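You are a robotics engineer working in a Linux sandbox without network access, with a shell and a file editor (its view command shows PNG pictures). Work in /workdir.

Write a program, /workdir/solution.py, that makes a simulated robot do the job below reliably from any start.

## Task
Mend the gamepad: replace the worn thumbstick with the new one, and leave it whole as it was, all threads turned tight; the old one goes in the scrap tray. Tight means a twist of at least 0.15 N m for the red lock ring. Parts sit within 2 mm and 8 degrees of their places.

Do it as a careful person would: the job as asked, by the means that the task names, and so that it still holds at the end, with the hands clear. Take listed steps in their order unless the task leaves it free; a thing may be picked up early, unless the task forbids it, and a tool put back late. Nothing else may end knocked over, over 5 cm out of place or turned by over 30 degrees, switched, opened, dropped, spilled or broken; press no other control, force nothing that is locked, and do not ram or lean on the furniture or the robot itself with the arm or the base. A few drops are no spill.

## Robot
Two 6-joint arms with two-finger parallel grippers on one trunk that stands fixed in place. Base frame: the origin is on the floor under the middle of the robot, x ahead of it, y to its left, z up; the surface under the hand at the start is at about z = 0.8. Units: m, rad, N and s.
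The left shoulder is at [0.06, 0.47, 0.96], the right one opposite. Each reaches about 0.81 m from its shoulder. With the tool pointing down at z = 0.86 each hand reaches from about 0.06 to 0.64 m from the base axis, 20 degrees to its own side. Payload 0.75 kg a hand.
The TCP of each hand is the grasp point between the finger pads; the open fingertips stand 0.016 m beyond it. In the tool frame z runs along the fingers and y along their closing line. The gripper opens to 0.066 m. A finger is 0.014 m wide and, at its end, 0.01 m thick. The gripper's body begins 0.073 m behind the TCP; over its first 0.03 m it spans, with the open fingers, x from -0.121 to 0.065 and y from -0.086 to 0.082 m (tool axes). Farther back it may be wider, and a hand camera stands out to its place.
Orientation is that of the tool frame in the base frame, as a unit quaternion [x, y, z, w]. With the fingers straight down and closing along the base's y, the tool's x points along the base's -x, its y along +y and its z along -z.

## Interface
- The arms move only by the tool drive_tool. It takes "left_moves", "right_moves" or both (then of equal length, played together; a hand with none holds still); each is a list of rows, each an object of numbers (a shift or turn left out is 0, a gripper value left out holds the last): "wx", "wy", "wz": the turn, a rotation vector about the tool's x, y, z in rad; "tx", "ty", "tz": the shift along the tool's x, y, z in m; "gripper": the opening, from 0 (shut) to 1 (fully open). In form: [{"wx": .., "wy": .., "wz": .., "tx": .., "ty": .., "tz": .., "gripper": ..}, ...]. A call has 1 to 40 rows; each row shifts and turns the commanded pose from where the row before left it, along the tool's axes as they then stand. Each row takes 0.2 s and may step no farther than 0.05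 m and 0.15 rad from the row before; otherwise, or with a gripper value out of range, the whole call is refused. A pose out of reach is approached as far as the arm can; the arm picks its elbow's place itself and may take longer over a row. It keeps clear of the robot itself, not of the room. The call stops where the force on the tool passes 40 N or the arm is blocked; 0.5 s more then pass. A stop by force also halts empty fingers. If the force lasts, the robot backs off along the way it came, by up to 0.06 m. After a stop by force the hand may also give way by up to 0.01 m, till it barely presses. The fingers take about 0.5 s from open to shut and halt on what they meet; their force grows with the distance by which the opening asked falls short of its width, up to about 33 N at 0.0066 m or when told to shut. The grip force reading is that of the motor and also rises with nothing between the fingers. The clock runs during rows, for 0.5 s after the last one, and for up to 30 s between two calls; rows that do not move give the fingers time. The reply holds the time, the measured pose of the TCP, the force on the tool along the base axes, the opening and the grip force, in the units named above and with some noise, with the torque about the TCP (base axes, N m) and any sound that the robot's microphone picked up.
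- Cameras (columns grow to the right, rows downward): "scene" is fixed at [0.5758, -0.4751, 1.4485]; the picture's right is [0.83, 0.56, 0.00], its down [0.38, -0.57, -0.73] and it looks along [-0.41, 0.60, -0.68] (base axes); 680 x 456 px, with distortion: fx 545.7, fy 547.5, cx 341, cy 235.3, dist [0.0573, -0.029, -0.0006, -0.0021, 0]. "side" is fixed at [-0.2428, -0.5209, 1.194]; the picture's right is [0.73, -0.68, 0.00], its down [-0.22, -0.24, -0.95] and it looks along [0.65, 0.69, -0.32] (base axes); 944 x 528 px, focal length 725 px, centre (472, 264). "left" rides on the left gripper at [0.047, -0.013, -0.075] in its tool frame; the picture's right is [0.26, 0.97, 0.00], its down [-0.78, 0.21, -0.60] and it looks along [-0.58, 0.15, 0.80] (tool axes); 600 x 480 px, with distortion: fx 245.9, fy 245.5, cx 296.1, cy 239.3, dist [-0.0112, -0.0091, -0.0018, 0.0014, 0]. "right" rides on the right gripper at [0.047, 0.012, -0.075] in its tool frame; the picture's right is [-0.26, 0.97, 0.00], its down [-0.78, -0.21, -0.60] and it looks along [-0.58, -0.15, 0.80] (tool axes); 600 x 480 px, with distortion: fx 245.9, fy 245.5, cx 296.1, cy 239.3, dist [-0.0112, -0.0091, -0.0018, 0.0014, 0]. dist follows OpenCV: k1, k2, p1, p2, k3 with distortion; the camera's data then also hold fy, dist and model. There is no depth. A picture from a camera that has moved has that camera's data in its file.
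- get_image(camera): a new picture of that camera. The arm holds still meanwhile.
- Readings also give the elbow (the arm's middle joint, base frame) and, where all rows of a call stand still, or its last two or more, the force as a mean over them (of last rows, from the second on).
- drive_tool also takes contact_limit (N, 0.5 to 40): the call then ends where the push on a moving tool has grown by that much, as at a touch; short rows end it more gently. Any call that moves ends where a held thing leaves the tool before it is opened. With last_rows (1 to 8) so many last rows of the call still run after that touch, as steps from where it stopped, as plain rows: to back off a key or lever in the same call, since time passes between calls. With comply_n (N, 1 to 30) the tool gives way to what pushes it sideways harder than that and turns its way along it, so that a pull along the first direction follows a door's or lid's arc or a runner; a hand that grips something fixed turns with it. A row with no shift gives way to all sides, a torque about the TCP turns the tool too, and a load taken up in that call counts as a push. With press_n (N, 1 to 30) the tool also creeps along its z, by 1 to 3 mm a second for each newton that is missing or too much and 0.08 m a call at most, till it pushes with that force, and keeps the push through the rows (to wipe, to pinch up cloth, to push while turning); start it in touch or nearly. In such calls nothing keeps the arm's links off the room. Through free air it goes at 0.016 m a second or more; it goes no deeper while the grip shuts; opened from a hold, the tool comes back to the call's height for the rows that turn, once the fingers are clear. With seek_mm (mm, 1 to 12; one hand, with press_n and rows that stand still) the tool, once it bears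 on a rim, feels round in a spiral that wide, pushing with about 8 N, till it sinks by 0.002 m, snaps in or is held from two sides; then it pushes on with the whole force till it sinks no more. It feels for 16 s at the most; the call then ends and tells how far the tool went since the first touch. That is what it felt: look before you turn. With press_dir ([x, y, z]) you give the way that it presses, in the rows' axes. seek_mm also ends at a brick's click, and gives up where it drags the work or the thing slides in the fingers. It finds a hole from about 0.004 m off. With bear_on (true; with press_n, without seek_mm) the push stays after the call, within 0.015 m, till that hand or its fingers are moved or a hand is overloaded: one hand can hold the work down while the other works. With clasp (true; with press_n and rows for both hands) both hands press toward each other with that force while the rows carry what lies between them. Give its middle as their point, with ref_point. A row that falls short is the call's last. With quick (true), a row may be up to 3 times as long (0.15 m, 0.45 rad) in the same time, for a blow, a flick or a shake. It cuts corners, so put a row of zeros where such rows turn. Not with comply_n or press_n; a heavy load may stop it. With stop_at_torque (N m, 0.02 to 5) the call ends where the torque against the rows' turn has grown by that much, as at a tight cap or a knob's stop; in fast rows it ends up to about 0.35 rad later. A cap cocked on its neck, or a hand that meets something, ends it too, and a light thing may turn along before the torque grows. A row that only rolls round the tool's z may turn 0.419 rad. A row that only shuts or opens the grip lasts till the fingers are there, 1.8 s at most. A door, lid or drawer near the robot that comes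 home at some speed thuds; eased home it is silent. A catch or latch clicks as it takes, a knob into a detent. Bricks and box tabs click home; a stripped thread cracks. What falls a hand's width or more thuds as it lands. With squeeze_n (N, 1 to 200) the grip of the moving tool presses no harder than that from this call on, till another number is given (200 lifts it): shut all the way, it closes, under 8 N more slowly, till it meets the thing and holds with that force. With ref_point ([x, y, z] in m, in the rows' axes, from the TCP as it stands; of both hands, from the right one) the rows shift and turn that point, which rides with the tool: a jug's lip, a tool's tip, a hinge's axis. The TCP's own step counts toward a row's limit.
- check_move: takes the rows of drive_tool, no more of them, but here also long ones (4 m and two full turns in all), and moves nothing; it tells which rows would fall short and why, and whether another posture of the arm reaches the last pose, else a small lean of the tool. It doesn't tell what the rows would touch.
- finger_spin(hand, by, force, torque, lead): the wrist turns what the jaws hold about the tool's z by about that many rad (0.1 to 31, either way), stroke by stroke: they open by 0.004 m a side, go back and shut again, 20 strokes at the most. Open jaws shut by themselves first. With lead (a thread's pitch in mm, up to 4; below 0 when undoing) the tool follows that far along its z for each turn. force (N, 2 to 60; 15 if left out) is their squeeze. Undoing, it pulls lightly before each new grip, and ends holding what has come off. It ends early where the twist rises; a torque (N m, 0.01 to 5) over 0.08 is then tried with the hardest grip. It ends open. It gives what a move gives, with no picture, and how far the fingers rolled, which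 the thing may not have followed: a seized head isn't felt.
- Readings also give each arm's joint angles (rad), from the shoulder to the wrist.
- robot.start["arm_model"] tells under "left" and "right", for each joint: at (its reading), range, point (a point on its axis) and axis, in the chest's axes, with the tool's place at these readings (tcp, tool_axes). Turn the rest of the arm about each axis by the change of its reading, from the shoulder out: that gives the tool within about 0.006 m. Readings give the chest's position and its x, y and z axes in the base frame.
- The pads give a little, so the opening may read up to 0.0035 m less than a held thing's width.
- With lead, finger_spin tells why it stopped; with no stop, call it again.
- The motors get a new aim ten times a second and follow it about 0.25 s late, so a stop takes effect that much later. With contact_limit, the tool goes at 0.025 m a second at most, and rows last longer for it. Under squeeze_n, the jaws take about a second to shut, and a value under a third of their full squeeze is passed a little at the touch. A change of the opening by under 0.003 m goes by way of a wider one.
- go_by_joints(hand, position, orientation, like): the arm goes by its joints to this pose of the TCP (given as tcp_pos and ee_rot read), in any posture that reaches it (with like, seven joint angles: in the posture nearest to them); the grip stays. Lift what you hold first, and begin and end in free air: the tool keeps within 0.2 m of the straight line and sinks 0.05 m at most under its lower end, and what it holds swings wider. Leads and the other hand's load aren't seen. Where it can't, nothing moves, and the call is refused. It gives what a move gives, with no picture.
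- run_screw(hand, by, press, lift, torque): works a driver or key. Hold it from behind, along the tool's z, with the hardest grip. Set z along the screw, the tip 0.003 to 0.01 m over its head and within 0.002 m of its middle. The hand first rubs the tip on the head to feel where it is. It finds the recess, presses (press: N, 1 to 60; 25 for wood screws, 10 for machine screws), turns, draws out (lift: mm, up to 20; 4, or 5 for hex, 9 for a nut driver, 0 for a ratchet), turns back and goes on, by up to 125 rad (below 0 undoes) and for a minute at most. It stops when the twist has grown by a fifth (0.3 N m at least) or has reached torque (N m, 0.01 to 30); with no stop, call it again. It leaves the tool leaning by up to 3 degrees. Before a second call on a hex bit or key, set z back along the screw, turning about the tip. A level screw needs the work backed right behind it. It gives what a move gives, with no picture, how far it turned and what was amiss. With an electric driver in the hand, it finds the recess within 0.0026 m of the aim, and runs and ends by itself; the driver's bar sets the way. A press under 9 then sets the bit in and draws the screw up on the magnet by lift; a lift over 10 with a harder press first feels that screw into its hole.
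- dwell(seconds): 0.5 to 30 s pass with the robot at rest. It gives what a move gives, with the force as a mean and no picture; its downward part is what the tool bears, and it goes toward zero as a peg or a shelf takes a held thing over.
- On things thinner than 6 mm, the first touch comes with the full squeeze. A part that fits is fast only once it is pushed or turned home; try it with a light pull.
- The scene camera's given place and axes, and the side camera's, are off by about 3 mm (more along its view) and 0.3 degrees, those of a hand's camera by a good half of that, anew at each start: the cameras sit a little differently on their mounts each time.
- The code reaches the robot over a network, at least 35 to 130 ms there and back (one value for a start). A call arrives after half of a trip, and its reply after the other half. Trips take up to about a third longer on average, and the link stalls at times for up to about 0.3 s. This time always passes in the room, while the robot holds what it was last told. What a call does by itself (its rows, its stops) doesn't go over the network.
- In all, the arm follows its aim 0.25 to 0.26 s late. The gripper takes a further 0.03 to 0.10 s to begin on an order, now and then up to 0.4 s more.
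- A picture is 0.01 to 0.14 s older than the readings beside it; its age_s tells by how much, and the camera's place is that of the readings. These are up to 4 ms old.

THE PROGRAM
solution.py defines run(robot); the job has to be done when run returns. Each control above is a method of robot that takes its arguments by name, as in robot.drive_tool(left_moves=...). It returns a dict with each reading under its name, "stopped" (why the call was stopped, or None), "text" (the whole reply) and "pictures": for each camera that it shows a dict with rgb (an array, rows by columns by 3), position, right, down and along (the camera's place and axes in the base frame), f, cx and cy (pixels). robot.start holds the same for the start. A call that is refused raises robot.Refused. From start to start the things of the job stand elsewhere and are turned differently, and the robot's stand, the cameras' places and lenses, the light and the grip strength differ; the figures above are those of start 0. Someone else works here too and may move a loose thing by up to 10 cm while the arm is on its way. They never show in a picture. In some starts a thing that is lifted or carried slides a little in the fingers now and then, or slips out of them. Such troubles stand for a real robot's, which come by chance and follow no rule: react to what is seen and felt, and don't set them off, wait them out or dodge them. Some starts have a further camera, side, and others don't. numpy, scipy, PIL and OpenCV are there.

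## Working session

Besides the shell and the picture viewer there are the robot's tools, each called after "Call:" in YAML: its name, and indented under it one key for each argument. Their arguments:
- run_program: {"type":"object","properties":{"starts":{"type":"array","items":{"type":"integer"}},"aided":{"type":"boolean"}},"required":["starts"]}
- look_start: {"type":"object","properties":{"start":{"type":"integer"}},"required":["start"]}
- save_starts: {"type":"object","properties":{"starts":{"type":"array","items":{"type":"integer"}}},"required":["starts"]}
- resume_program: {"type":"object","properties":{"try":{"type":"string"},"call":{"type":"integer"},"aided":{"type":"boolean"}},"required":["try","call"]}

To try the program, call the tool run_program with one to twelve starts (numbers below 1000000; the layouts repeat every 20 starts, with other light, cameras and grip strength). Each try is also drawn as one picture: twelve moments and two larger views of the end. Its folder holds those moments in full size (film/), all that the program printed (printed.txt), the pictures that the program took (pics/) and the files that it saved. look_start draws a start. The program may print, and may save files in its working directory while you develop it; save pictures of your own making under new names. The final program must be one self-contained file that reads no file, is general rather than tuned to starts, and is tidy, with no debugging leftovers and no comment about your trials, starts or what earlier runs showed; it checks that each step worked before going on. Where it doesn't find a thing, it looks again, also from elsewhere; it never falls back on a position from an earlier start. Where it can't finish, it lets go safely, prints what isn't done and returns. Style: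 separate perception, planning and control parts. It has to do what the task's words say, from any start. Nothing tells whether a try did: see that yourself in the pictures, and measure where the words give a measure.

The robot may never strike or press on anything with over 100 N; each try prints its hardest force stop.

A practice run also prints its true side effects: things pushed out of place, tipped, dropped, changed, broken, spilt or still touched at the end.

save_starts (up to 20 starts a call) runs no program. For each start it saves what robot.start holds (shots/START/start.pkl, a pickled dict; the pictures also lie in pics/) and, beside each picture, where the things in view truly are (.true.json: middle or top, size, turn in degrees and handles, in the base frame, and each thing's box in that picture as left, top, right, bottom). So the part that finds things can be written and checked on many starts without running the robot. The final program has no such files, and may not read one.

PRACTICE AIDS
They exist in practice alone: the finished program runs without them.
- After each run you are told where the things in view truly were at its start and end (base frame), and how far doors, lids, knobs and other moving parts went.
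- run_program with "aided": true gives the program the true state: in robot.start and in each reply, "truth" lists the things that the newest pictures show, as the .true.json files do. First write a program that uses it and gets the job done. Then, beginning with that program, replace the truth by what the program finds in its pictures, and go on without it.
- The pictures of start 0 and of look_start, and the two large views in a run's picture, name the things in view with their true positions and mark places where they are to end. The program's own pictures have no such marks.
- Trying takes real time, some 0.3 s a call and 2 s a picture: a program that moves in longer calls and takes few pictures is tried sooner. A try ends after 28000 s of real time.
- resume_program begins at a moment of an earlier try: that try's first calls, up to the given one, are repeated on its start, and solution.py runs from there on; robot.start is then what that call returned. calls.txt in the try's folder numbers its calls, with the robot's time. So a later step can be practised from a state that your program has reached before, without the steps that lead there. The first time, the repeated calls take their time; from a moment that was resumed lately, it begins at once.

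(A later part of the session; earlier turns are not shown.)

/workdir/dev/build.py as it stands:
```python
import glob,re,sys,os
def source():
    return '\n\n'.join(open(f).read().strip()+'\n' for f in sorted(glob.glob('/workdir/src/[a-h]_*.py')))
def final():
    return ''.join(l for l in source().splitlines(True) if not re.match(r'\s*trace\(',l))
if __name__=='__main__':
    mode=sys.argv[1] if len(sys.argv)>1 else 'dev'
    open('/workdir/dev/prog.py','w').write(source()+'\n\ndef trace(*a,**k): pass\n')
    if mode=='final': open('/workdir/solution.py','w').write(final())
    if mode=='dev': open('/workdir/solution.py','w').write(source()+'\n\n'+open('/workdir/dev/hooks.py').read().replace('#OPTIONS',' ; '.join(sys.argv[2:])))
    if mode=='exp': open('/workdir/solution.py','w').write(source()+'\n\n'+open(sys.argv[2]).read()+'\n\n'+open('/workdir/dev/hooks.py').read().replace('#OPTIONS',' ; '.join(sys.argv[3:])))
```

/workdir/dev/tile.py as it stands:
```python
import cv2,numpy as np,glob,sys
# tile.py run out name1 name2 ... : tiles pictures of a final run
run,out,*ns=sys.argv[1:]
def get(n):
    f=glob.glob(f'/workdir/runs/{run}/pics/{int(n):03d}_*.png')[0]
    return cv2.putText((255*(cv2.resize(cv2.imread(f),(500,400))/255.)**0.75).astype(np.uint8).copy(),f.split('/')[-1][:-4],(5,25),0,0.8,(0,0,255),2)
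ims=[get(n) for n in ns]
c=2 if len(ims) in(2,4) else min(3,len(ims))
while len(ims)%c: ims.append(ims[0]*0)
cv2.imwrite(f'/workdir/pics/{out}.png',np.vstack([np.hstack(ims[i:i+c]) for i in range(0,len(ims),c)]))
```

```bash
cd /workdir; cat dev/hooks.py; cat src/d_planning.py
```

```text
# ---- development hooks (not part of the final program)
import pickle as _pk, time as _tm, traceback as _tb, os as _os, glob as _gl
REPLAY=None; UPTO=0; OFFLINE=False; STOP=None
#OPTIONS
np.set_printoptions(precision=1, suppress=True, linewidth=200)
_run=run
def _pack(r):
    r=dict(r)
    if r.get('pictures'): r['pictures']={k:dict(p,rgb=cv2.imencode('.png',p['rgb'])[1]) for k,p in r['pictures'].items()}
    return r
def _unpack(r):
    r=dict(r)
    if r.get('pictures'): r['pictures']={k:dict(p,rgb=cv2.imdecode(p['rgb'],1)) for k,p in r['pictures'].items()}
    return r
class EndOfLog(BaseException): pass
class Logged:
    def __init__(s,robot,old=None,upto=0):
        s.robot=robot; s.old=old; s.upto=upto; s.n=0; s.truth={}; s.warned=False
        s.Refused=robot.Refused if robot else type('Refused',(Exception,),{})
        s.start=_unpack(old[0][2]) if old else robot.start
        s.log=[('start',{},_pack(s.start))]; s.note(s.start)
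    def note(s,r):
        for t in r.get('truth') or []: s.truth[t['name']]=t
        if 'left_tcp_pos' in r: s.last=r
    def __getattr__(s,name):
        def call(**kw):
            s.n+=1
            if s.old and s.n<=s.upto:
                if s.n>=len(s.old): raise EndOfLog()
                nm,okw,r=s.old[s.n]
                if nm!=name or (okw!=kw and not s.warned and not _same(okw,kw)):
                    s.warned=True; _say('REPLAY DIFFERS at',s.n,nm,name)
                    if nm!=name: raise EndOfLog()
                r=_unpack(r)
            elif s.robot is None: raise EndOfLog()
            else: r=getattr(s.robot,name)(**kw)
            s.log.append((name,kw,_pack(r))); s.note(r)
            if r.get('heard'): _say('HEARD',r['heard'])
            return r
        return call
def _same(a,b):
    if isinstance(a,dict): return a.keys()==b.keys() and all(_same(a[k],b[k]) for k in a)
    if isinstance(a,list): return len(a)==len(b) and all(_same(x,y) for x,y in zip(a,b))
    return abs(a-b)<2e-5 if isinstance(a,float) else a==b
_L=None; _J=None; _OUT=None; _VIEWS=[]; _HOOK=None
def _fmt(x):
    if isinstance(x,(float,np.floating)): return f'{x:.2f}'
    if isinstance(x,np.ndarray) and x.shape==(4,4): return f'{x[:3,3]} h{heading(x)/DEG:.1f} s{slant(x)/DEG:.1f}'
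    return str(x)
def _say(*a):
    print(_L.n,*map(_fmt,a),file=_OUT,flush=True)
def trace(kind,*a):
    global _J
    if _HOOK: _HOOK(kind,*a)
    if kind=='job': _J=a[0]
    elif kind=='view': a[0].n=_L.n; a[0].side=a[1].side; a[0].opening=a[1].opening; _VIEWS.append(a[0]) if OFFLINE else None; _say(' pic',a[1].side)
    elif kind=='move':
        arm,force,stopped,goal=a; P=arm.pose; G=arm.linkage.pose(goal); r=_L.last
        _say('  ',arm.side[0],P[:3,3],f'h{wrapped(heading(P)-np.pi)/DEG:.0f} l{lean_of(P)/DEG:.0f}','err',P[:3,3]-G[:3,3],'' if force is None else f'push{force:.0f}','F',np.array(r[arm.side+'_ft_force']),f'op{arm.opening:.1f}',stopped or '')
    elif kind=='truth':
        t=_L.truth.get({'cover':'black oval cover','lock ring':'red lock ring','gamepad':'white gamepad'}.get(a[0],a[0])); c=_L.start.get('truth') and [x for x in _L.start['truth'] if x['name']=='black oval cover']
        if t and c: _say('TRUTH',a[0],(np.array(t['centre'])-np.r_[c[0]['centre'][:2],.8])*1e3,t['yaw']+90,t['tilt'])
    elif kind=='stage':
        _say('=====',*a)
        if STOP and a[0]==STOP: raise EndOfLog()
    else: _say(*a)
def run(robot):
    global _L,_OUT
    old=_pk.load(open(_gl.glob(f'/workdir/runs/{REPLAY}*/log.pkl')[0] if not REPLAY.endswith('.pkl') else REPLAY,'rb')) if REPLAY else None
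    _L=Logged(robot,old,UPTO); _OUT=None if OFFLINE else open('trace.txt','w'); t0=_tm.time(); c0=_tm.process_time()
    try: _run(_L)
    except EndOfLog: pass
    except Exception:
        _tb.print_exc(); _tb.print_exc(file=_OUT) if _OUT else None
    if not OFFLINE:
        _pk.dump(_L.log,open('log.pkl','wb')); print('calls',_L.n,'pics',sum(l[0]=='get_image' for l in _L.log),'real',round(_tm.time()-t0),'cpu',round(_tm.process_time()-c0),'sim',_L.last['t'])
# ======================================================================================
# Planning
# ======================================================================================

JOINTS = [0, 1, 3, 4, 5, 6]       # the readings of the joints that move
FULL_OPENING = 66.3
DOWN = turn(Y, np.pi)             # the tool with its fingers straight down
FINGERTIP, CAMERA = np.array([[3.5, 0.0, 16.0], [47.0, 0.0, -75.0]])      # in the tool frame
SPARE = 13.0                      # how much wider than a thing the fingers are opened
LEAST_BEND, FIRM_BEND = 0.25, 0.5  # of the elbow: for any move, and for close work
LINK_MASSES = np.array([0, 0.5, 1.0, 0.3, 0.5, 0.6, 0.3])   # rough shares, at the joints and the tool
STAND_EDGE = np.array([170.0, 840.0])                       # x and z of the robot's own stand, in its base frame
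HAND_BALLS, HAND_RADII = [(-21, 3, -110), (-8, 0, -40)], np.array([100, 65])    # what the robot keeps off its stand


def skin(boxes, spacing):
    """Points all over the faces of boxes given as (x0, x1, y0, y1, z0, z1)."""
    points = []
    for limits in np.reshape(boxes, (-1, 3, 2)):
        grid = lattice(*[np.linspace(low, high, int((high - low) / spacing) + 2) for low, high in limits])
        points.append(grid[((grid == limits[:, 0]) | (grid == limits[:, 1])).any(-1)])
    return np.vstack(points)


PALM = skin([(-36, 36, -76, 76, -102, -72), (-112, -30, -25, 25, -138, -85),
             (30, 65, -28, 28, -95, -68), (-35, 35, -35, 35, -215, -100)], 18)
FINGER = np.vstack([skin([(-2, 9, 0, 4, 11, 16), (-5, 11, 0, 7, 3, 11), (-8, 13, 0, 11, -6, 3)], 5),
                    skin([(-12, 16, 0, 16, -16, -6), (-18, 19, 0, 22, -28, -16), (-27, 33, 0, 25, -72, -28)], 12)])


def hand_points(opening):
    finger = FINGER + (0, opening / 2, 0)
    return np.vstack([PALM, finger, finger * (1, -1, 1)])


class Linkage:
    """An arm's ideal chain, as the motors read it, and a calibration of where it truly is."""

    # Likely sizes of the errors: the base's pose, the joints' zeros, their sag, the tool's place.
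    ERRORS = np.r_[8, 8, 4, 0.002, 0.002, 0.01, [0.03] * 3, [0.06] * 3, 1e-6, 2e-5, 3e-5, 1e-4, 1e-4, 1e-6, 2, 2, 2]

    def __init__(self, start, side):
        model = start["arm_model"][side]
        at, point = np.array(model["at"])[JOINTS], 1e3 * np.array(model["point"])[JOINTS]
        self.root = from_axes(start["chest position"], start["chest axes"]) @ frame(point[1])
        self.limits = np.array(model["range"])[JOINTS]
        self.sense = np.sign(model["axis"][0][2])
        self.upper = (point[2] - point[1]) @ (turn(Z, self.sense * at[0]) @ turn(Y, at[1]))[:3, :3]
        self.fore, self.hand = norm(point[4] - point[2]), norm(1e3 * np.array(model["tcp"]) - point[4])
        self.base, self.errors = np.eye(4), np.zeros(len(self.ERRORS))

    def links(self, q):
        """The frames of the six joints and of the tool, in the robot's base frame."""
        steps = (turn(Z, self.sense * q[..., 0]), turn(Y, q[..., 1]), frame(self.upper) @ turn(Y, q[..., 2]),
                 frame(self.fore * UP) @ turn(Z, self.sense * q[..., 3]), turn(Y, q[..., 4]),
                 turn(Z, self.sense * q[..., 5]), frame(self.hand * UP))
        frames = [self.root]
        for step in steps:
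            frames.append(frames[-1] @ step)
        return np.stack(frames[1:], -3)

    def axes(self, links):
        return np.stack([links[..., j, :3, Y] if j in (1, 2, 4) else self.sense * links[..., j, :3, Z]
                         for j in range(6)], -2)

    def jacobian(self, q):
        links = self.links(q)
        axes = self.axes(links)
        return np.vstack([np.cross(axes, links[6, :3, 3] - links[:6, :3, 3]).T, axes.T])

    def read_pose(self, q):
        return self.links(q)[..., 6, :, :]

    def read_joints(self, pose, q):
        """Coarsely read joint angles, sharpened with the pose that was read beside them."""
        own, weights = self.read_pose(q), np.repeat([1e-2, 1.0], 3)
        miss = np.r_[pose[:3, 3] - own[:3, 3], untwist(pose @ inv(own))[3:]] * weights
        slopes = self.jacobian(q) * weights[:, None]
        return q + np.linalg.solve(slopes.T @ slopes + np.eye(6), slopes.T @ miss)

    def slack(self, q):
        """How far the true joints lie from their readings: a fixed part and sag under the weight."""
        links = self.links(q)
        levers = links[..., None, :, :3, 3] - links[..., :6, None, :3, 3]
        moments = (levers * np.triu(np.tile(LINK_MASSES, (6, 1)))[..., None]).sum(-2)
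        return self.errors[6:12] + self.errors[12:18] * (self.axes(links) * np.cross(UP, moments)).sum(-1)

    def true_links(self, q):
        links = twist(self.errors) @ self.base @ self.links(q + self.slack(q))
        links[..., 6, :, :] = links[..., 6, :, :] @ frame(self.errors[18:])
        return links

    def pose(self, q):
        """Where the tool truly is in the world."""
        return self.true_links(q)[..., 6, :, :]

    def solve(self, pose):
        """The readings at which the tool has a world pose, with the elbow up and the wrist unflipped."""
        local = inv(twist(self.errors) @ self.base @ self.root) @ pose @ frame(-self.errors[18:])
        wrist = place(local, -self.hand * UP)
        upper, crook = norm(self.upper), np.arctan2(self.upper[0], self.upper[2])
        cosine = ((wrist ** 2).sum(-1) - upper ** 2 - self.fore ** 2) / (2 * upper * self.fore)
        bend = np.arccos(np.clip(cosine, -1, 0.99))
        swing = np.arctan2(wrist[..., 1], wrist[..., 0])
        pitch = np.arctan2(norm(wrist[..., :2], axis=-1), wrist[..., 2]) - crook \
            - np.arctan2(self.fore * np.sin(bend), upper + self.fore * np.cos(bend))
        rest = turn(Y, -pitch - bend - crook) @ turn(Z, -swing) @ local
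        forearm = self.sense * np.arctan2(rest[..., 1, 2], rest[..., 0, 2])
        roll = self.sense * np.arctan2(rest[..., 2, 1], -rest[..., 2, 0])
        q = np.stack([self.sense * swing, pitch, bend + crook, forearm, slant(rest), roll], -1)
        return q - self.slack(q - self.slack(q - self.errors[6:12]))

    def strain(self, pose, least_bend=LEAST_BEND):
        """How awkward the posture at a pose is; infinite out of reach, at the stand or with the elbow too straight."""
        q = self.solve(pose)
        margin = np.minimum(q - self.limits[:, 0], self.limits[:, 1] - q).min(-1)
        bend = q[..., 2] + min(0, self.errors[8]) - np.arctan2(self.upper[0], self.upper[2])
        balls = place(self.read_pose(q), HAND_BALLS)
        off_stand = norm(np.maximum(0, balls[..., ::2] - STAND_EDGE), axis=-1) > HAND_RADII
        cost = 20 * np.maximum(0, 0.8 - bend) ** 2 + np.maximum(0, 0.5 - q[..., 4]) + np.maximum(0, 0.4 - margin) \
            + 0.2 * np.maximum(0, abs(q[..., 3]) - 1.2)
        return np.where((margin > 0.12) & (bend > least_bend) & (q[..., 4] > 0.25) & off_stand.all(-1), cost, np.inf)

    def surface(self, q, points):
        """World points on the hand, given in the tool frame, and along the underside of the forearm."""
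        links = self.true_links(q)
        share = np.linspace(0, 1, 12)[:, None]
        forearm = links[..., 2, None, :3, 3] * (1 - share) + links[..., 4, None, :3, 3] * share - 40 * UP
        return np.concatenate([place(links[..., 6, :, :], points), forearm], -2)

    def calibrate(self, sightings):
        """Fits the errors to pairs of readings and tool poses seen against the gamepad."""
        q, seen = (np.array(column) for column in zip(*sightings))
        corners = box((-45, 45), (-75, 75), (15, 45))

        def misses(scaled):
            self.errors = scaled * self.ERRORS
            return np.r_[(place(self.pose(q) @ inv(seen), corners) - corners).ravel() / 0.8, scaled]

        self.errors = least_squares(misses, self.errors / self.ERRORS).x * self.ERRORS


def tool_poses(point, leans=(0, 12, 24, 36, 48, 60, 70), ways=12):
    """Tool poses at a point, leaning every way and turned every way about the fingers."""
    lean, way, spin = np.array([(lean * DEG, way, spin) for lean in leans
                                for way in circle(ways if lean else 1) for spin in circle(12)]).T
    return frame(point) @ turn(Z, way) @ turn(Y, lean) @ turn(Z, spin - way) @ DOWN


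def lean_of(pose):
    return np.pi - slant(pose)


# Poses of the tool in a thing's own frame, their costs, and the width of what lies between the fingers.
Grips = namedtuple("Grips", "poses costs width")


def upright_grips(width, spins, tip_height):
    """Grips from straight above, with the wrist on the thing's axis."""
    return Grips(frame((tip_height + FINGERTIP[2]) * UP) @ turn(Z, np.array(spins)) @ DOWN, np.zeros(len(spins)), width)


def leaning_grips(width, spins, leans, level, beyond, cost, lift=0.0):
    """Grips that lean either way about the closing line, with the fingertips so far beyond a level of the thing's axis.

    The lift keeps the corner of a leaning finger from dipping under that level.
    """
    lean, spin = lattice(np.union1d(leans, np.negative(leans)) * DEG, spins).reshape(-1, 2).T
    aims = frame((level + lift * abs(np.sin(2 * lean)))[:, None] * UP)
    poses = aims @ turn(Z, spin) @ turn(Y, lean) @ DOWN @ frame(beyond * UP - FINGERTIP)
    return Grips(poses, cost + 0.5 * abs(lean), width)


def joined(*grips):
    poses, costs, widths = zip(*grips)
    return Grips(np.concatenate(poses), np.concatenate(costs), widths[0])


def seen_from_aside(grips):
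    """The same grips, dearer where the hand's camera would look along the thing's axis and see only its top."""
    sight_lines = grips.poses[:, :3, :3] @ (CAMERA - FINGERTIP)
    off_axis = np.arctan2(norm(sight_lines[:, :2], axis=1), sight_lines[:, 2])
    return grips._replace(costs=grips.costs + np.maximum(0, 1 - off_axis / 0.6))


def rim_grips(holes, radius, height):
    """Pinches with one finger in a hole of a flat thing and one outside it; each hole's y points to the outer wall."""
    pinches = leaning_grips(RIM_WIDTH, circle(2), (0, 20, 38), height - SHEET / 2, 4.5, 3.0)
    on_rim = frame((0, radius - RIM_WIDTH / 2, 0)) @ pinches.poses
    return joined(*[pinches._replace(poses=hole @ on_rim) for hole in holes])


def repeats(poses, earlier):
    """For each pose of the tool, how many earlier ones put the fingers in much the same place."""
    earlier = np.reshape(earlier, (-1, 4, 4))
    near = norm(place(poses, FINGERTIP)[:, None] - place(earlier, FINGERTIP), axis=-1) < 7
    return (near & (abs(poses[:, :3, Y] @ earlier[:, :3, Y].T) > 0.94)).sum(1)


def tray_places(stick):
    """Poses of a stick on the middle of the tray's floor, and their costs."""
    stances = tool_poses((0, 0, 0), (0, 20, 40, 55)) @ DOWN @ frame(-stick.middle)
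    lowest = place(stances, stick.points)[..., 2].min(-1)
    return frame((TRAY_FLOOR - lowest)[:, None] * UP) @ stances, 0.5 * slant(stances)


def holding_stances(points):
    """Poses of the shut hand, leaning well over, in which its fingertips rest on one of the points."""
    stances = tool_poses((0, 0, 0), (30, 36, 42, 48, 55), 24) @ frame(-FINGERTIP)
    lowest = place(stances, hand_points(0))[..., 2].min(-1)
    stances = (frame(-0.5 * lowest[:, None] * UP) @ stances)[lowest > -8]
    return (frame(points)[:, None] @ stances).reshape(-1, 4, 4)


def crowding(pose, opening, helpers, least):
    """Costs for poses of a helper's shut hand that come near a hand at a pose, or on its way up from there."""
    points = place(np.array([pose, raised(pose, 25)]), hand_points(opening)).reshape(-1, 3)
    gaps = cKDTree(points).query(place(helpers, hand_points(0)), distance_upper_bound=35)[0].min(-1)
    return np.where(gaps > least, np.maximum(0, 32 - gaps) / 6, np.inf)


class Room:
    """What stands on the table, as heights over a grid, and the distance to it from any point."""

    STEP = 3.0
    LOW, HIGH = np.array([-270.0, -450.0, 0.0]), np.array([330.0, 420.0, 180.0])
    TALL, SHORT = 126.0, 42.0         # heights assumed for things whose shape is not known

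    def __init__(self):
        self.axes = [np.arange(low, high, self.STEP) for low, high in zip(self.LOW, self.HIGH)]
        self.floor = lattice(*self.axes[:2], [0.0])[:, :, 0]
        self.unknown = np.full(self.floor.shape[:2], self.TALL)
        self.bare = np.zeros(self.unknown.shape, bool)
        self.furnish([])

    def cells(self, points):
        index = np.round((points - self.LOW) / self.STEP).astype(int)
        return tuple(np.clip(index[..., i], 0, len(axis) - 1) for i, axis in enumerate(self.axes))

    def heights(self, bodies):
        """The top of the bodies over each cell, found by looking down from far above."""
        tops, far = np.zeros(self.unknown.shape), 1e6
        for solids, pose in bodies:
            for solid in solids:
                rows, columns = self.cells(place(pose, solid.points))[:2]
                patch = np.s_[rows.min():rows.max() + 1, columns.min():columns.max() + 1]
                rays = (self.floor[patch].reshape(-1, 3) / far - UP) @ pose[:3, :3]
                depth = solid.depth(place(inv(pose), far * UP), rays).reshape(tops[patch].shape)
                tops[patch] = np.maximum(tops[patch], far - depth)
        return tops

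    def chart(self, bare, bodies, height):
        """Notes the bare table; whatever else is on it, besides the bodies, is given a height."""
        table = cv2.fillConvexPoly(np.zeros(bare.shape, np.uint8), cv2.convexHull(cv2.findNonZero(np.uint8(bare))), 1)
        known = ndimage.binary_dilation(self.heights(bodies) > 0, iterations=4)
        clutter = ndimage.binary_opening(ndimage.binary_erosion(table, iterations=5) & ~bare & ~known, np.ones((3, 3)))
        self.unknown = height * clutter
        self.bare = ndimage.binary_erosion(table, iterations=9) & ~clutter

    def furnish(self, bodies):
        self.tops = np.maximum(self.unknown, self.heights(bodies))
        self.field = self.STEP * ndimage.distance_transform_edt(self.axes[2] + self.STEP / 2 > self.tops[..., None])

    def distance(self, points):
        """The distance of points from the things on the table; the table itself is not counted."""
        return self.field[self.cells(points)] - self.STEP / 2 + np.maximum(0, points[..., 2] - self.HIGH[2])

    def free_places(self, thing):
        """Poses in which a thing can rest on bare table, and costs that favour room near the gamepad."""
        space = self.STEP * ndimage.distance_transform_edt(self.bare & (self.tops == 0))
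        stances = (turn(Z, circle(8))[:, None] @ thing.rests).reshape(-1, 4, 4)
        near = (space > 20) & (norm(self.floor[..., :2] - WELL, axis=-1) < 240)
        poses = (frame(self.floor[::5, ::5][near[::5, ::5]])[:, None] @ stances).reshape(-1, 4, 4)
        gaps = space[self.cells(place(poses, thing.bulk[::5]))[:2]].min(-1)
        costs = norm(poses[:, :2, 3] - WELL, axis=1) / 300 + np.maximum(0, 30 - gaps) / 15
        return poses[gaps > 10], costs[gaps > 10]
```

View /workdir/runs/050_start295/film.png

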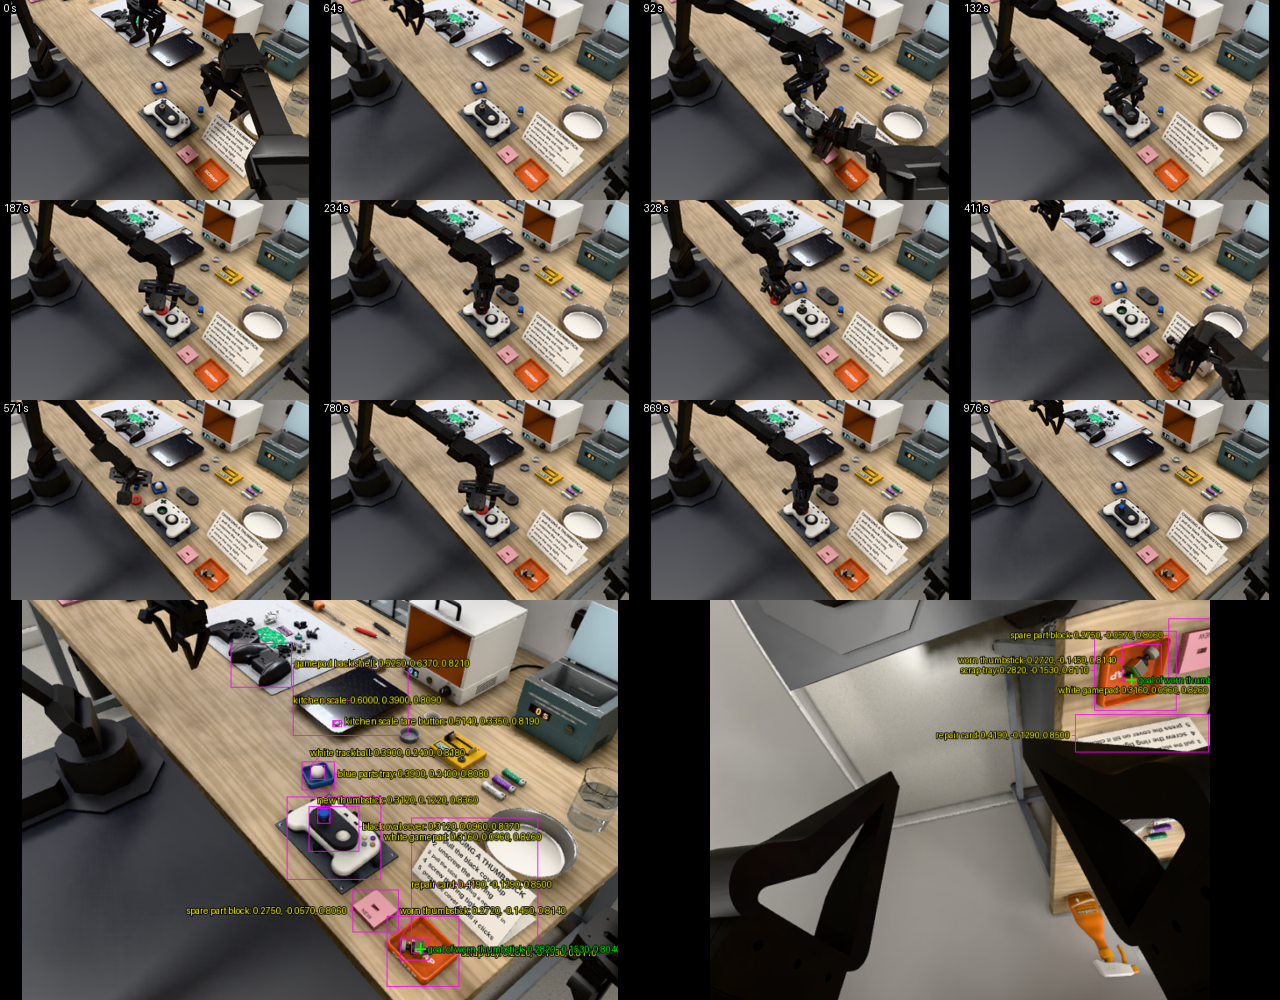

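```bash
cd /workdir; grep get_image runs/050_start295/calls.txt | awk '{print NR":"$1"@"$2}' | sed -n 30,75p | tr '\n' ' '; echo; ls runs/050_start295/pics/*.png | sed 's/.*\///;s/.png//' | sed -n 34,79p | tr '\n' ' '
```

```text
30:189@299.1 31:196@305.0 32:198@308.6 33:200@311.9 34:202@314.6 35:204@316.1 36:220@329.2 37:224@333.2 38:228@354.6 39:244@374.2 40:252@383.5 41:261@392.6 42:263@394.4 43:267@403.1 44:269@407.9 45:271@410.8 46:273@413.1 47:286@423.5 48:292@431.2 49:296@440.6 50:301@446.3 51:303@451.4 52:305@455.6 53:313@486.1 54:321@496.8 55:346@528.2 56:348@533.9 57:352@539.3 58:362@547.2 59:366@551.4 60:373@567.1 61:377@571.2 62:393@590.5 63:395@597.6 64:403@607.6 65:411@616.9 66:419@626.0 67:435@639.0 68:439@643.8 69:443@652.7 70:461@671.3 71:463@673.4 72:485@696.5 73:487@699.5 74:490@702.6 75:505@718.8 
219_left 226_left 228_left 231_left 233_left 235_left 252_left 256_left 261_left 278_right 286_right 296_right 298_right 302_right 304_right 307_right 309_right 322_right 328_right 333_left 338_left 340_left 342_left 351_left 360_left 386_left 388_left 392_left 403_left 407_left 414_left 419_left 435_left 437_left 446_left 454_left 462_left 479_left 483_left 487_left 506_left 508_left 530_left 532_left 536_left 551_left 
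```

```bash
cd /workdir; python dev/tile.py 050_start295 t295 278 296 302 304 309 322 333 340 351
```

```text
(no output)
```

View /workdir/pics/t295.png

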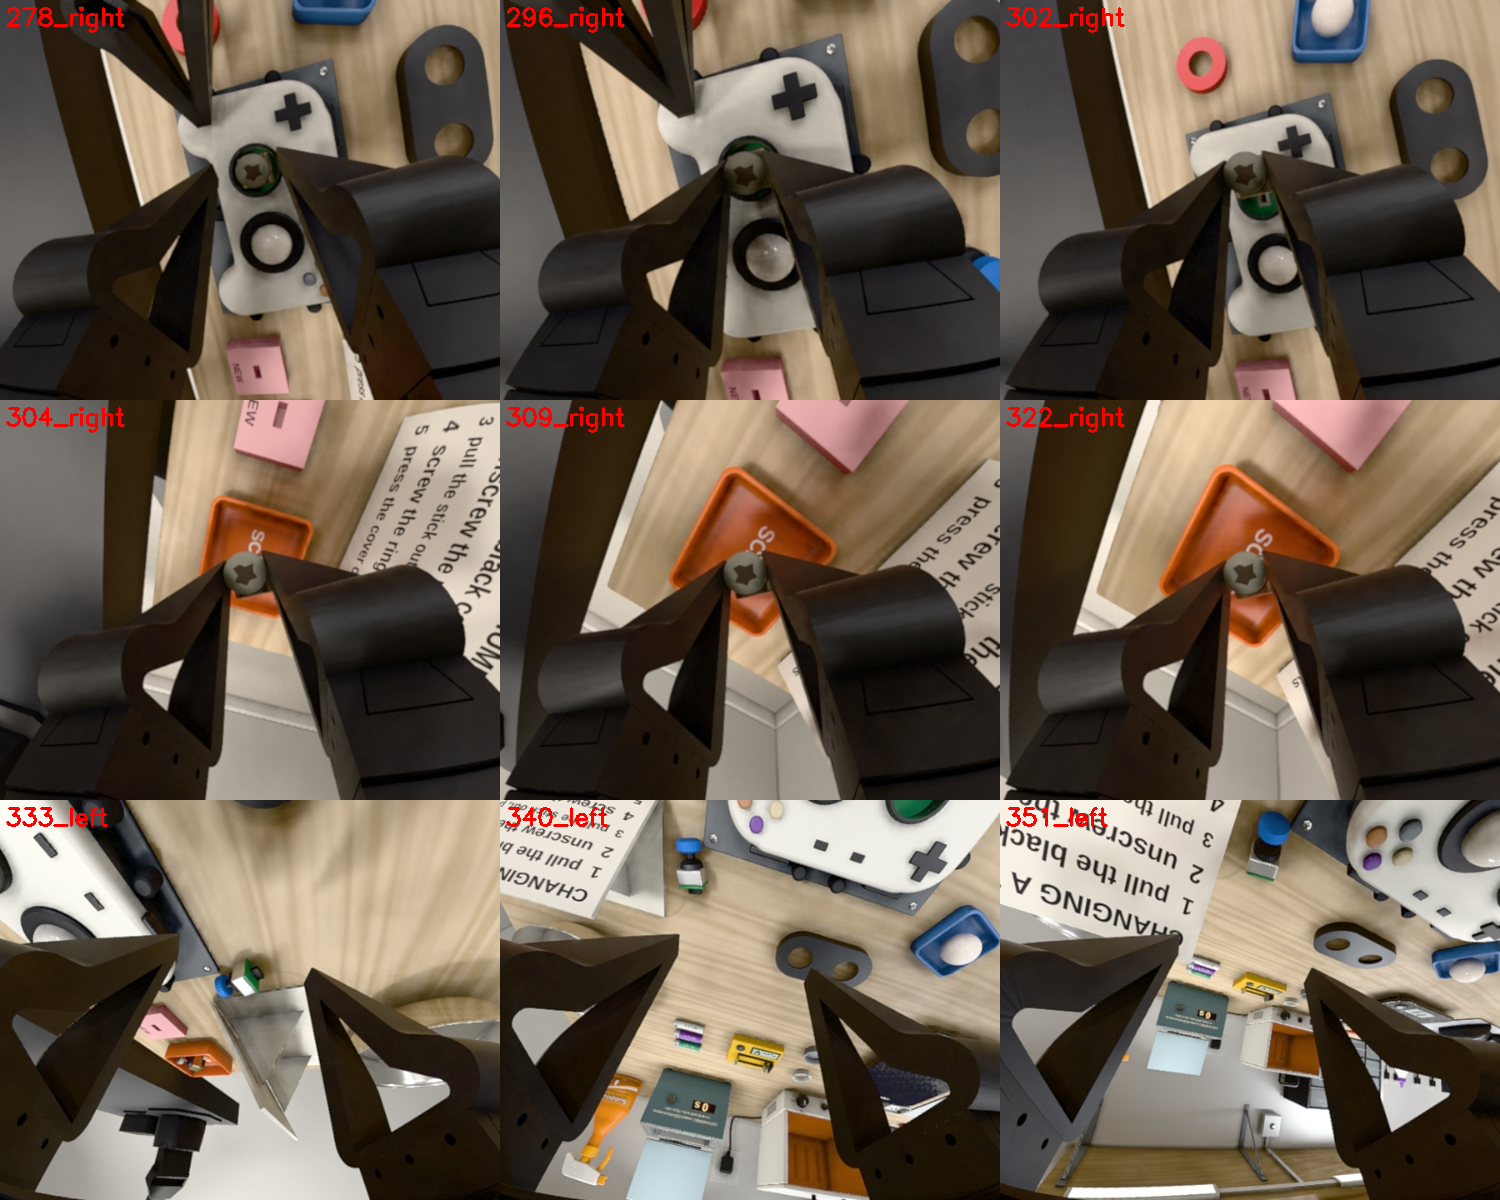

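```bash
cd /workdir; ls runs/050_start295/film; python - <<'E'
import cv2,glob,numpy as np
fs=sorted(glob.glob('/workdir/runs/050_start295/film/*'))
ims=[cv2.imread(f) for f in fs]; print([i.shape for i in ims][:2])
sel=[ims[i][130:440,200:680] for i in (5,6,7,8)]
cv2.imwrite('/workdir/pics/f295.png',cv2.resize(np.vstack([np.hstack(sel[:2]),np.hstack(sel[2:])]),None,fx=1.5,fy=1.5))
E
```

```text
00_0s.png
01_64s.png
02_92s.png
03_132s.png
04_187s.png
05_234s.png
06_328s.png
07_411s.png
08_571s.png
09_780s.png
10_869s.png
11_976s.png
[(400, 640, 3), (400, 640, 3)]
```

View /workdir/pics/f295.png

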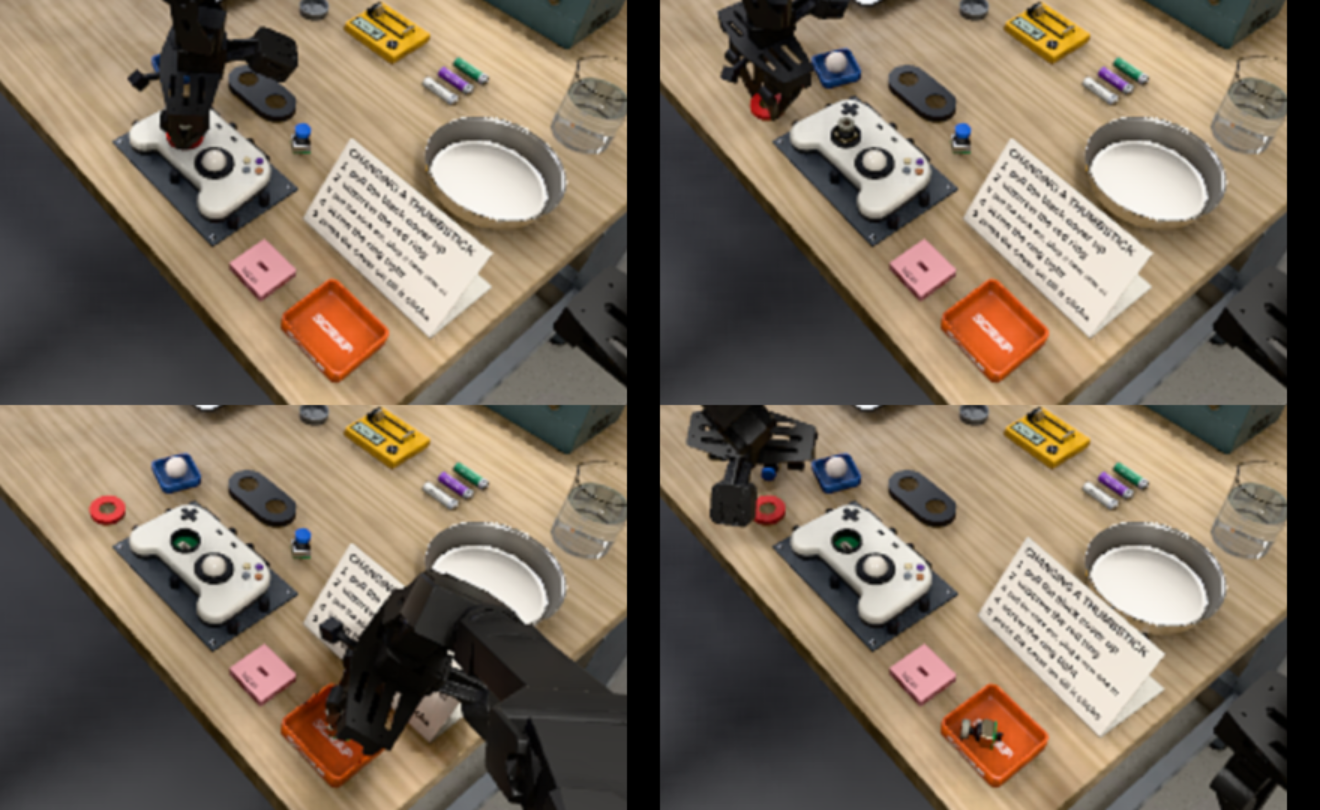

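```bash
cd /workdir/dev; for f in exp4.py exp5.py exp6.py; do echo "## $f"; head -c 2600 $f; echo; done; cat ed.py snap.sh; ls -d ../runs/* | sed 's/.*\///; s/_start.*//' | uniq -c | tail -22 | tr '\n' ' '; df -h /workdir | tail -1
```

```text
## exp4.py
def run(robot):
    import pickle
    rig=Rig(robot); out=[]
    rng=np.random.default_rng(int(robot.start['left_tcp_pos'][0]*1e4))
    arm=rig.left; L=arm.linkage
    neutral=np.array([0,-7.5,2.5,1,-3,-1.5])*1e-3; w=np.array([3,12,8,2,2,2])*1e-3
    def go(cmds,tag,T):
        q0=arm.q
        rig.drive(arm,as_rows(L.read_pose(np.array([arm.command]+cmds)))); arm.command=cmds[-1]
        out.append((tag,q0,cmds[-1],arm.q.copy(),place(arm.pose,FINGERTIP)-place(T,FINGERTIP)))
    def line(pose,tag,pace=8):
        here=arm.pose; step=untwist(inv(here)@pose); count=int(max(norm(step[:3])/pace,norm(step[3:])/0.12))+1
        path=L.solve(np.array([here@twist(step*(k+1)/count) for k in range(count)]))
        go([q+neutral+0.8*w*np.clip((path[-1]-arm.q)/3e-3,-1,1) for q in path],tag,pose)
    def error(pose):
        J=L.jacobian(arm.q); tip=place(arm.pose,FINGERTIP); J3=J[:3,:3]+np.cross(J[3:,:3].T,tip-arm.pose[:3,3]).T
        return np.r_[np.linalg.solve(J3,place(pose,FINGERTIP)-tip),0,0,0]
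    P=frame((363,120,905))@turn(Z,np.pi/2)@DOWN
    line(P,'in',30)
    for k in range(5):
        for name in 'ABCD':
            T=frame(rng.normal(size=3)*(8,8,8))@P
            line(T,name+'0'); wrist=L.solve(T)[3:]+neutral[3:]; integ=0
            for j in range(8):
                e=error(T); integ=integ+e
                lead={'A':np.clip(4*e,-.6*w,.6*w),'B':np.clip(4*e,-.6*w,.6*w),'C':np.clip(2*e,-.85*w,.85*w),'D':np.clip(integ,-w,w)}[name]
                c=arm.q+e+neutral+lead; c[3:]=wrist
                go([c]*(5 if name=='B' else 1),name,T)
    pickle.dump(out,open('exp.pkl','wb'))

## exp5.py
def run(robot):
    import pickle
    rig=Rig(robot); out=[]
    rng=np.random.default_rng(int(robot.start['left_tcp_pos'][0]*1e4))
    arm=rig.left; L=arm.linkage
    leads=np.array([[-3,-21,-6,-2,-7,-4],[3,7,11,3,2,1]])*1e-3
    def go(path,tag,T,relax,couple=0,learn=0.4):
        q0=arm.q; way=np.clip((path[-1]-q0)/1e-3,-1,1); mid=leads.mean(0); lead=mid+way*(leads[1]-leads[0])/2
        cross=couple*(lead[1]-mid[1])*np.array([0,0,-0.3,0,0.2,0])
        cmds=[q+lead+cross for q in path]
        if relax: cmds+=[cmds[-1],path[-1]+mid]
        rig.drive(arm,as_rows(L.read_pose(np.array([arm.command]+cmds)))); arm.command=cmds[-1]
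        out.append((tag,q0,cmds[-1],arm.q.copy(),place(arm.pose,FINGERTIP)-place(T,FINGERTIP),path[-1],lead+cross))
        for k,s in enumerate((-1,1)): leads[k]+=learn*np.clip(path[-1]-arm.q,-0.004,0.004)*(way*s>0.9)
    def line(pose,tag,pace=8,relax=True):
        here=arm.pose; step=untwist(inv(here)@pose); count=int(max(norm(step[:3])/pace,norm(step[3:])/0.12))+1
        go(L.solve(np.array([here@twist(step*(k+1)/count) for k in range(count)])),tag,pose,relax)
    def nudge(pose,tag,js,rows,relax,couple=0):
        J=L.jacobian(arm.q); tip=place(arm.pose,FINGERTIP); J3=J[:3]+np.cross(J[3:].T,tip-arm.pose[:3,3]).T
        d=np.zeros(6); d[js]=np.linalg.solve(J3[np.ix_(rows,js)],(place(pose,FINGERTIP)-tip)[rows])
        go([arm.q+d],tag,pose,relax,couple)
    P=frame((363,120,885))@turn(Z,np.pi/2)@DOWN
    line(P,'in',30)
    for k in range(5):
        for name in 'ABC':
            T=frame(rng.normal(size=3)*(6,6,3)+(0,0,8))@P
            line(T,name+'0')
            for j in range(4): nudge(T,name,[0,4],[0,1],name=='A')
            for j in range(5):
                T[2,3]=arm.pose[2,3]-2.5
                if name=='C': nudge(T,name,[0,1,2],[0,1,2],False)
                else: nudge(T,name,[0,1,4],[0,1,2],False,name=='A')
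    pickle.dump(out,open('exp.pkl','wb'))

## exp6.py
def run(robot):
    import pickle
    np.set_printoptions(precision=4,suppress=True,linewidth=200)
    rig=Rig(robot); out=[]; rng=np.random.default_rng(1)
    def q7(q): return [float(x) for x in np.insert(q,2,0)]
    def gbj(arm,q):
        P=arm.linkage.read_pose(q); t0=robot.last['t']; q0=arm.q.copy()
        r=robot.go_by_joints(hand=arm.side,position=list(map(float,P[:3,3]/1e3)),orientation=list(map(float,Rotation.from_matrix(P[:3,:3]).as_quat())),like=q7(q))
        rig.take_in(r); arm.command=q
        print(arm.side,'dt',round(r['t']-t0,2),'moved',(arm.q-q0)*1e3,'cmd-q',(q-arm.q)*1e3,r['stopped'],r[arm.side+'_ft_force'])
        return r
    for arm in rig.arms:
        for k in range(3): r=gbj(arm,arm.q.copy())
    print(r['text'][:900])
    for arm in rig.arms:
        for j in range(6):
            for s in (1,-1):
                gbj(arm,arm.q+s*0.06*np.eye(6)[j])
    for arm in rig.arms: 
        arm.follow(np.linspace(arm.q,arm.linkage.solve(arm.resting),20)[1:])
    for arm in rig.arms:
        n=0
        while n<330:
            p=np.array([rng.uniform(180,420),rng.uniform(-280,340),rng.uniform(815,880)])
            pose=frame(p)@turn(Z,rng.uniform(1.6,4.7))@turn(Y,rng.uniform(15,75)*DEG)@turn(Z,rng.uniform(0,TURN))@DOWN
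            if np.isinf(arm.linkage.strain(pose)): continue
            n+=1
            q=arm.linkage.solve(pose); qa=arm.linkage.solve(raised(pose,150))
            path=np.vstack([np.linspace(arm.command,qa,12),np.linspace(qa,q,7)[1:]])
            P=arm.linkage.read_pose(path)
            rows=[dict(zip(("tx","ty","tz","wx","wy","wz"),map(float,untwist(inv(a)@b)*np.repeat([1e-3,1],3)))) for a,b in zip(P,P[1:])]
            try: t=robot.check_move(**{arm.side+'_moves':rows})['text']
            except robot.Refused as e: t='REFUSED '+str(e)
            out.append((arm.side,path,t))
    pickle.dump(out,open('probe.pkl','wb'))
    print(out[0][2]); print(out[1][2])

def sub(name,a,b,n=1):
    import glob
    p=glob.glob(f'/workdir/src/{name}_*.py')[0]; s=open(p).read()
    assert s.count(a)>=1,(name,a[:60]); assert n==0 or s.count(a)==n,(name,s.count(a),a[:60])
    open(p,'w').write(s.replace(a,b))
#!/bin/bash
# snap.sh NNN : dev build + snapshot of the source for replays
cd /workdir; python dev/build.py dev; rm -rf src_$1; cp -r src src_$1
python -c "import sys; sys.path.insert(0,'dev'); import build; open('dev/src$1.py','w').write(build.source())"; date
      1 029       3 030       2 031       4 032       3 033       4 034       4 035       8 036      12 037       1 038       1 039      12 040      12 041      12 042       1 043      12 044      12 045      12 046      12 047      12 048      12 049      12 050 /dev/vda        252G   12G   70G  15% /
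```

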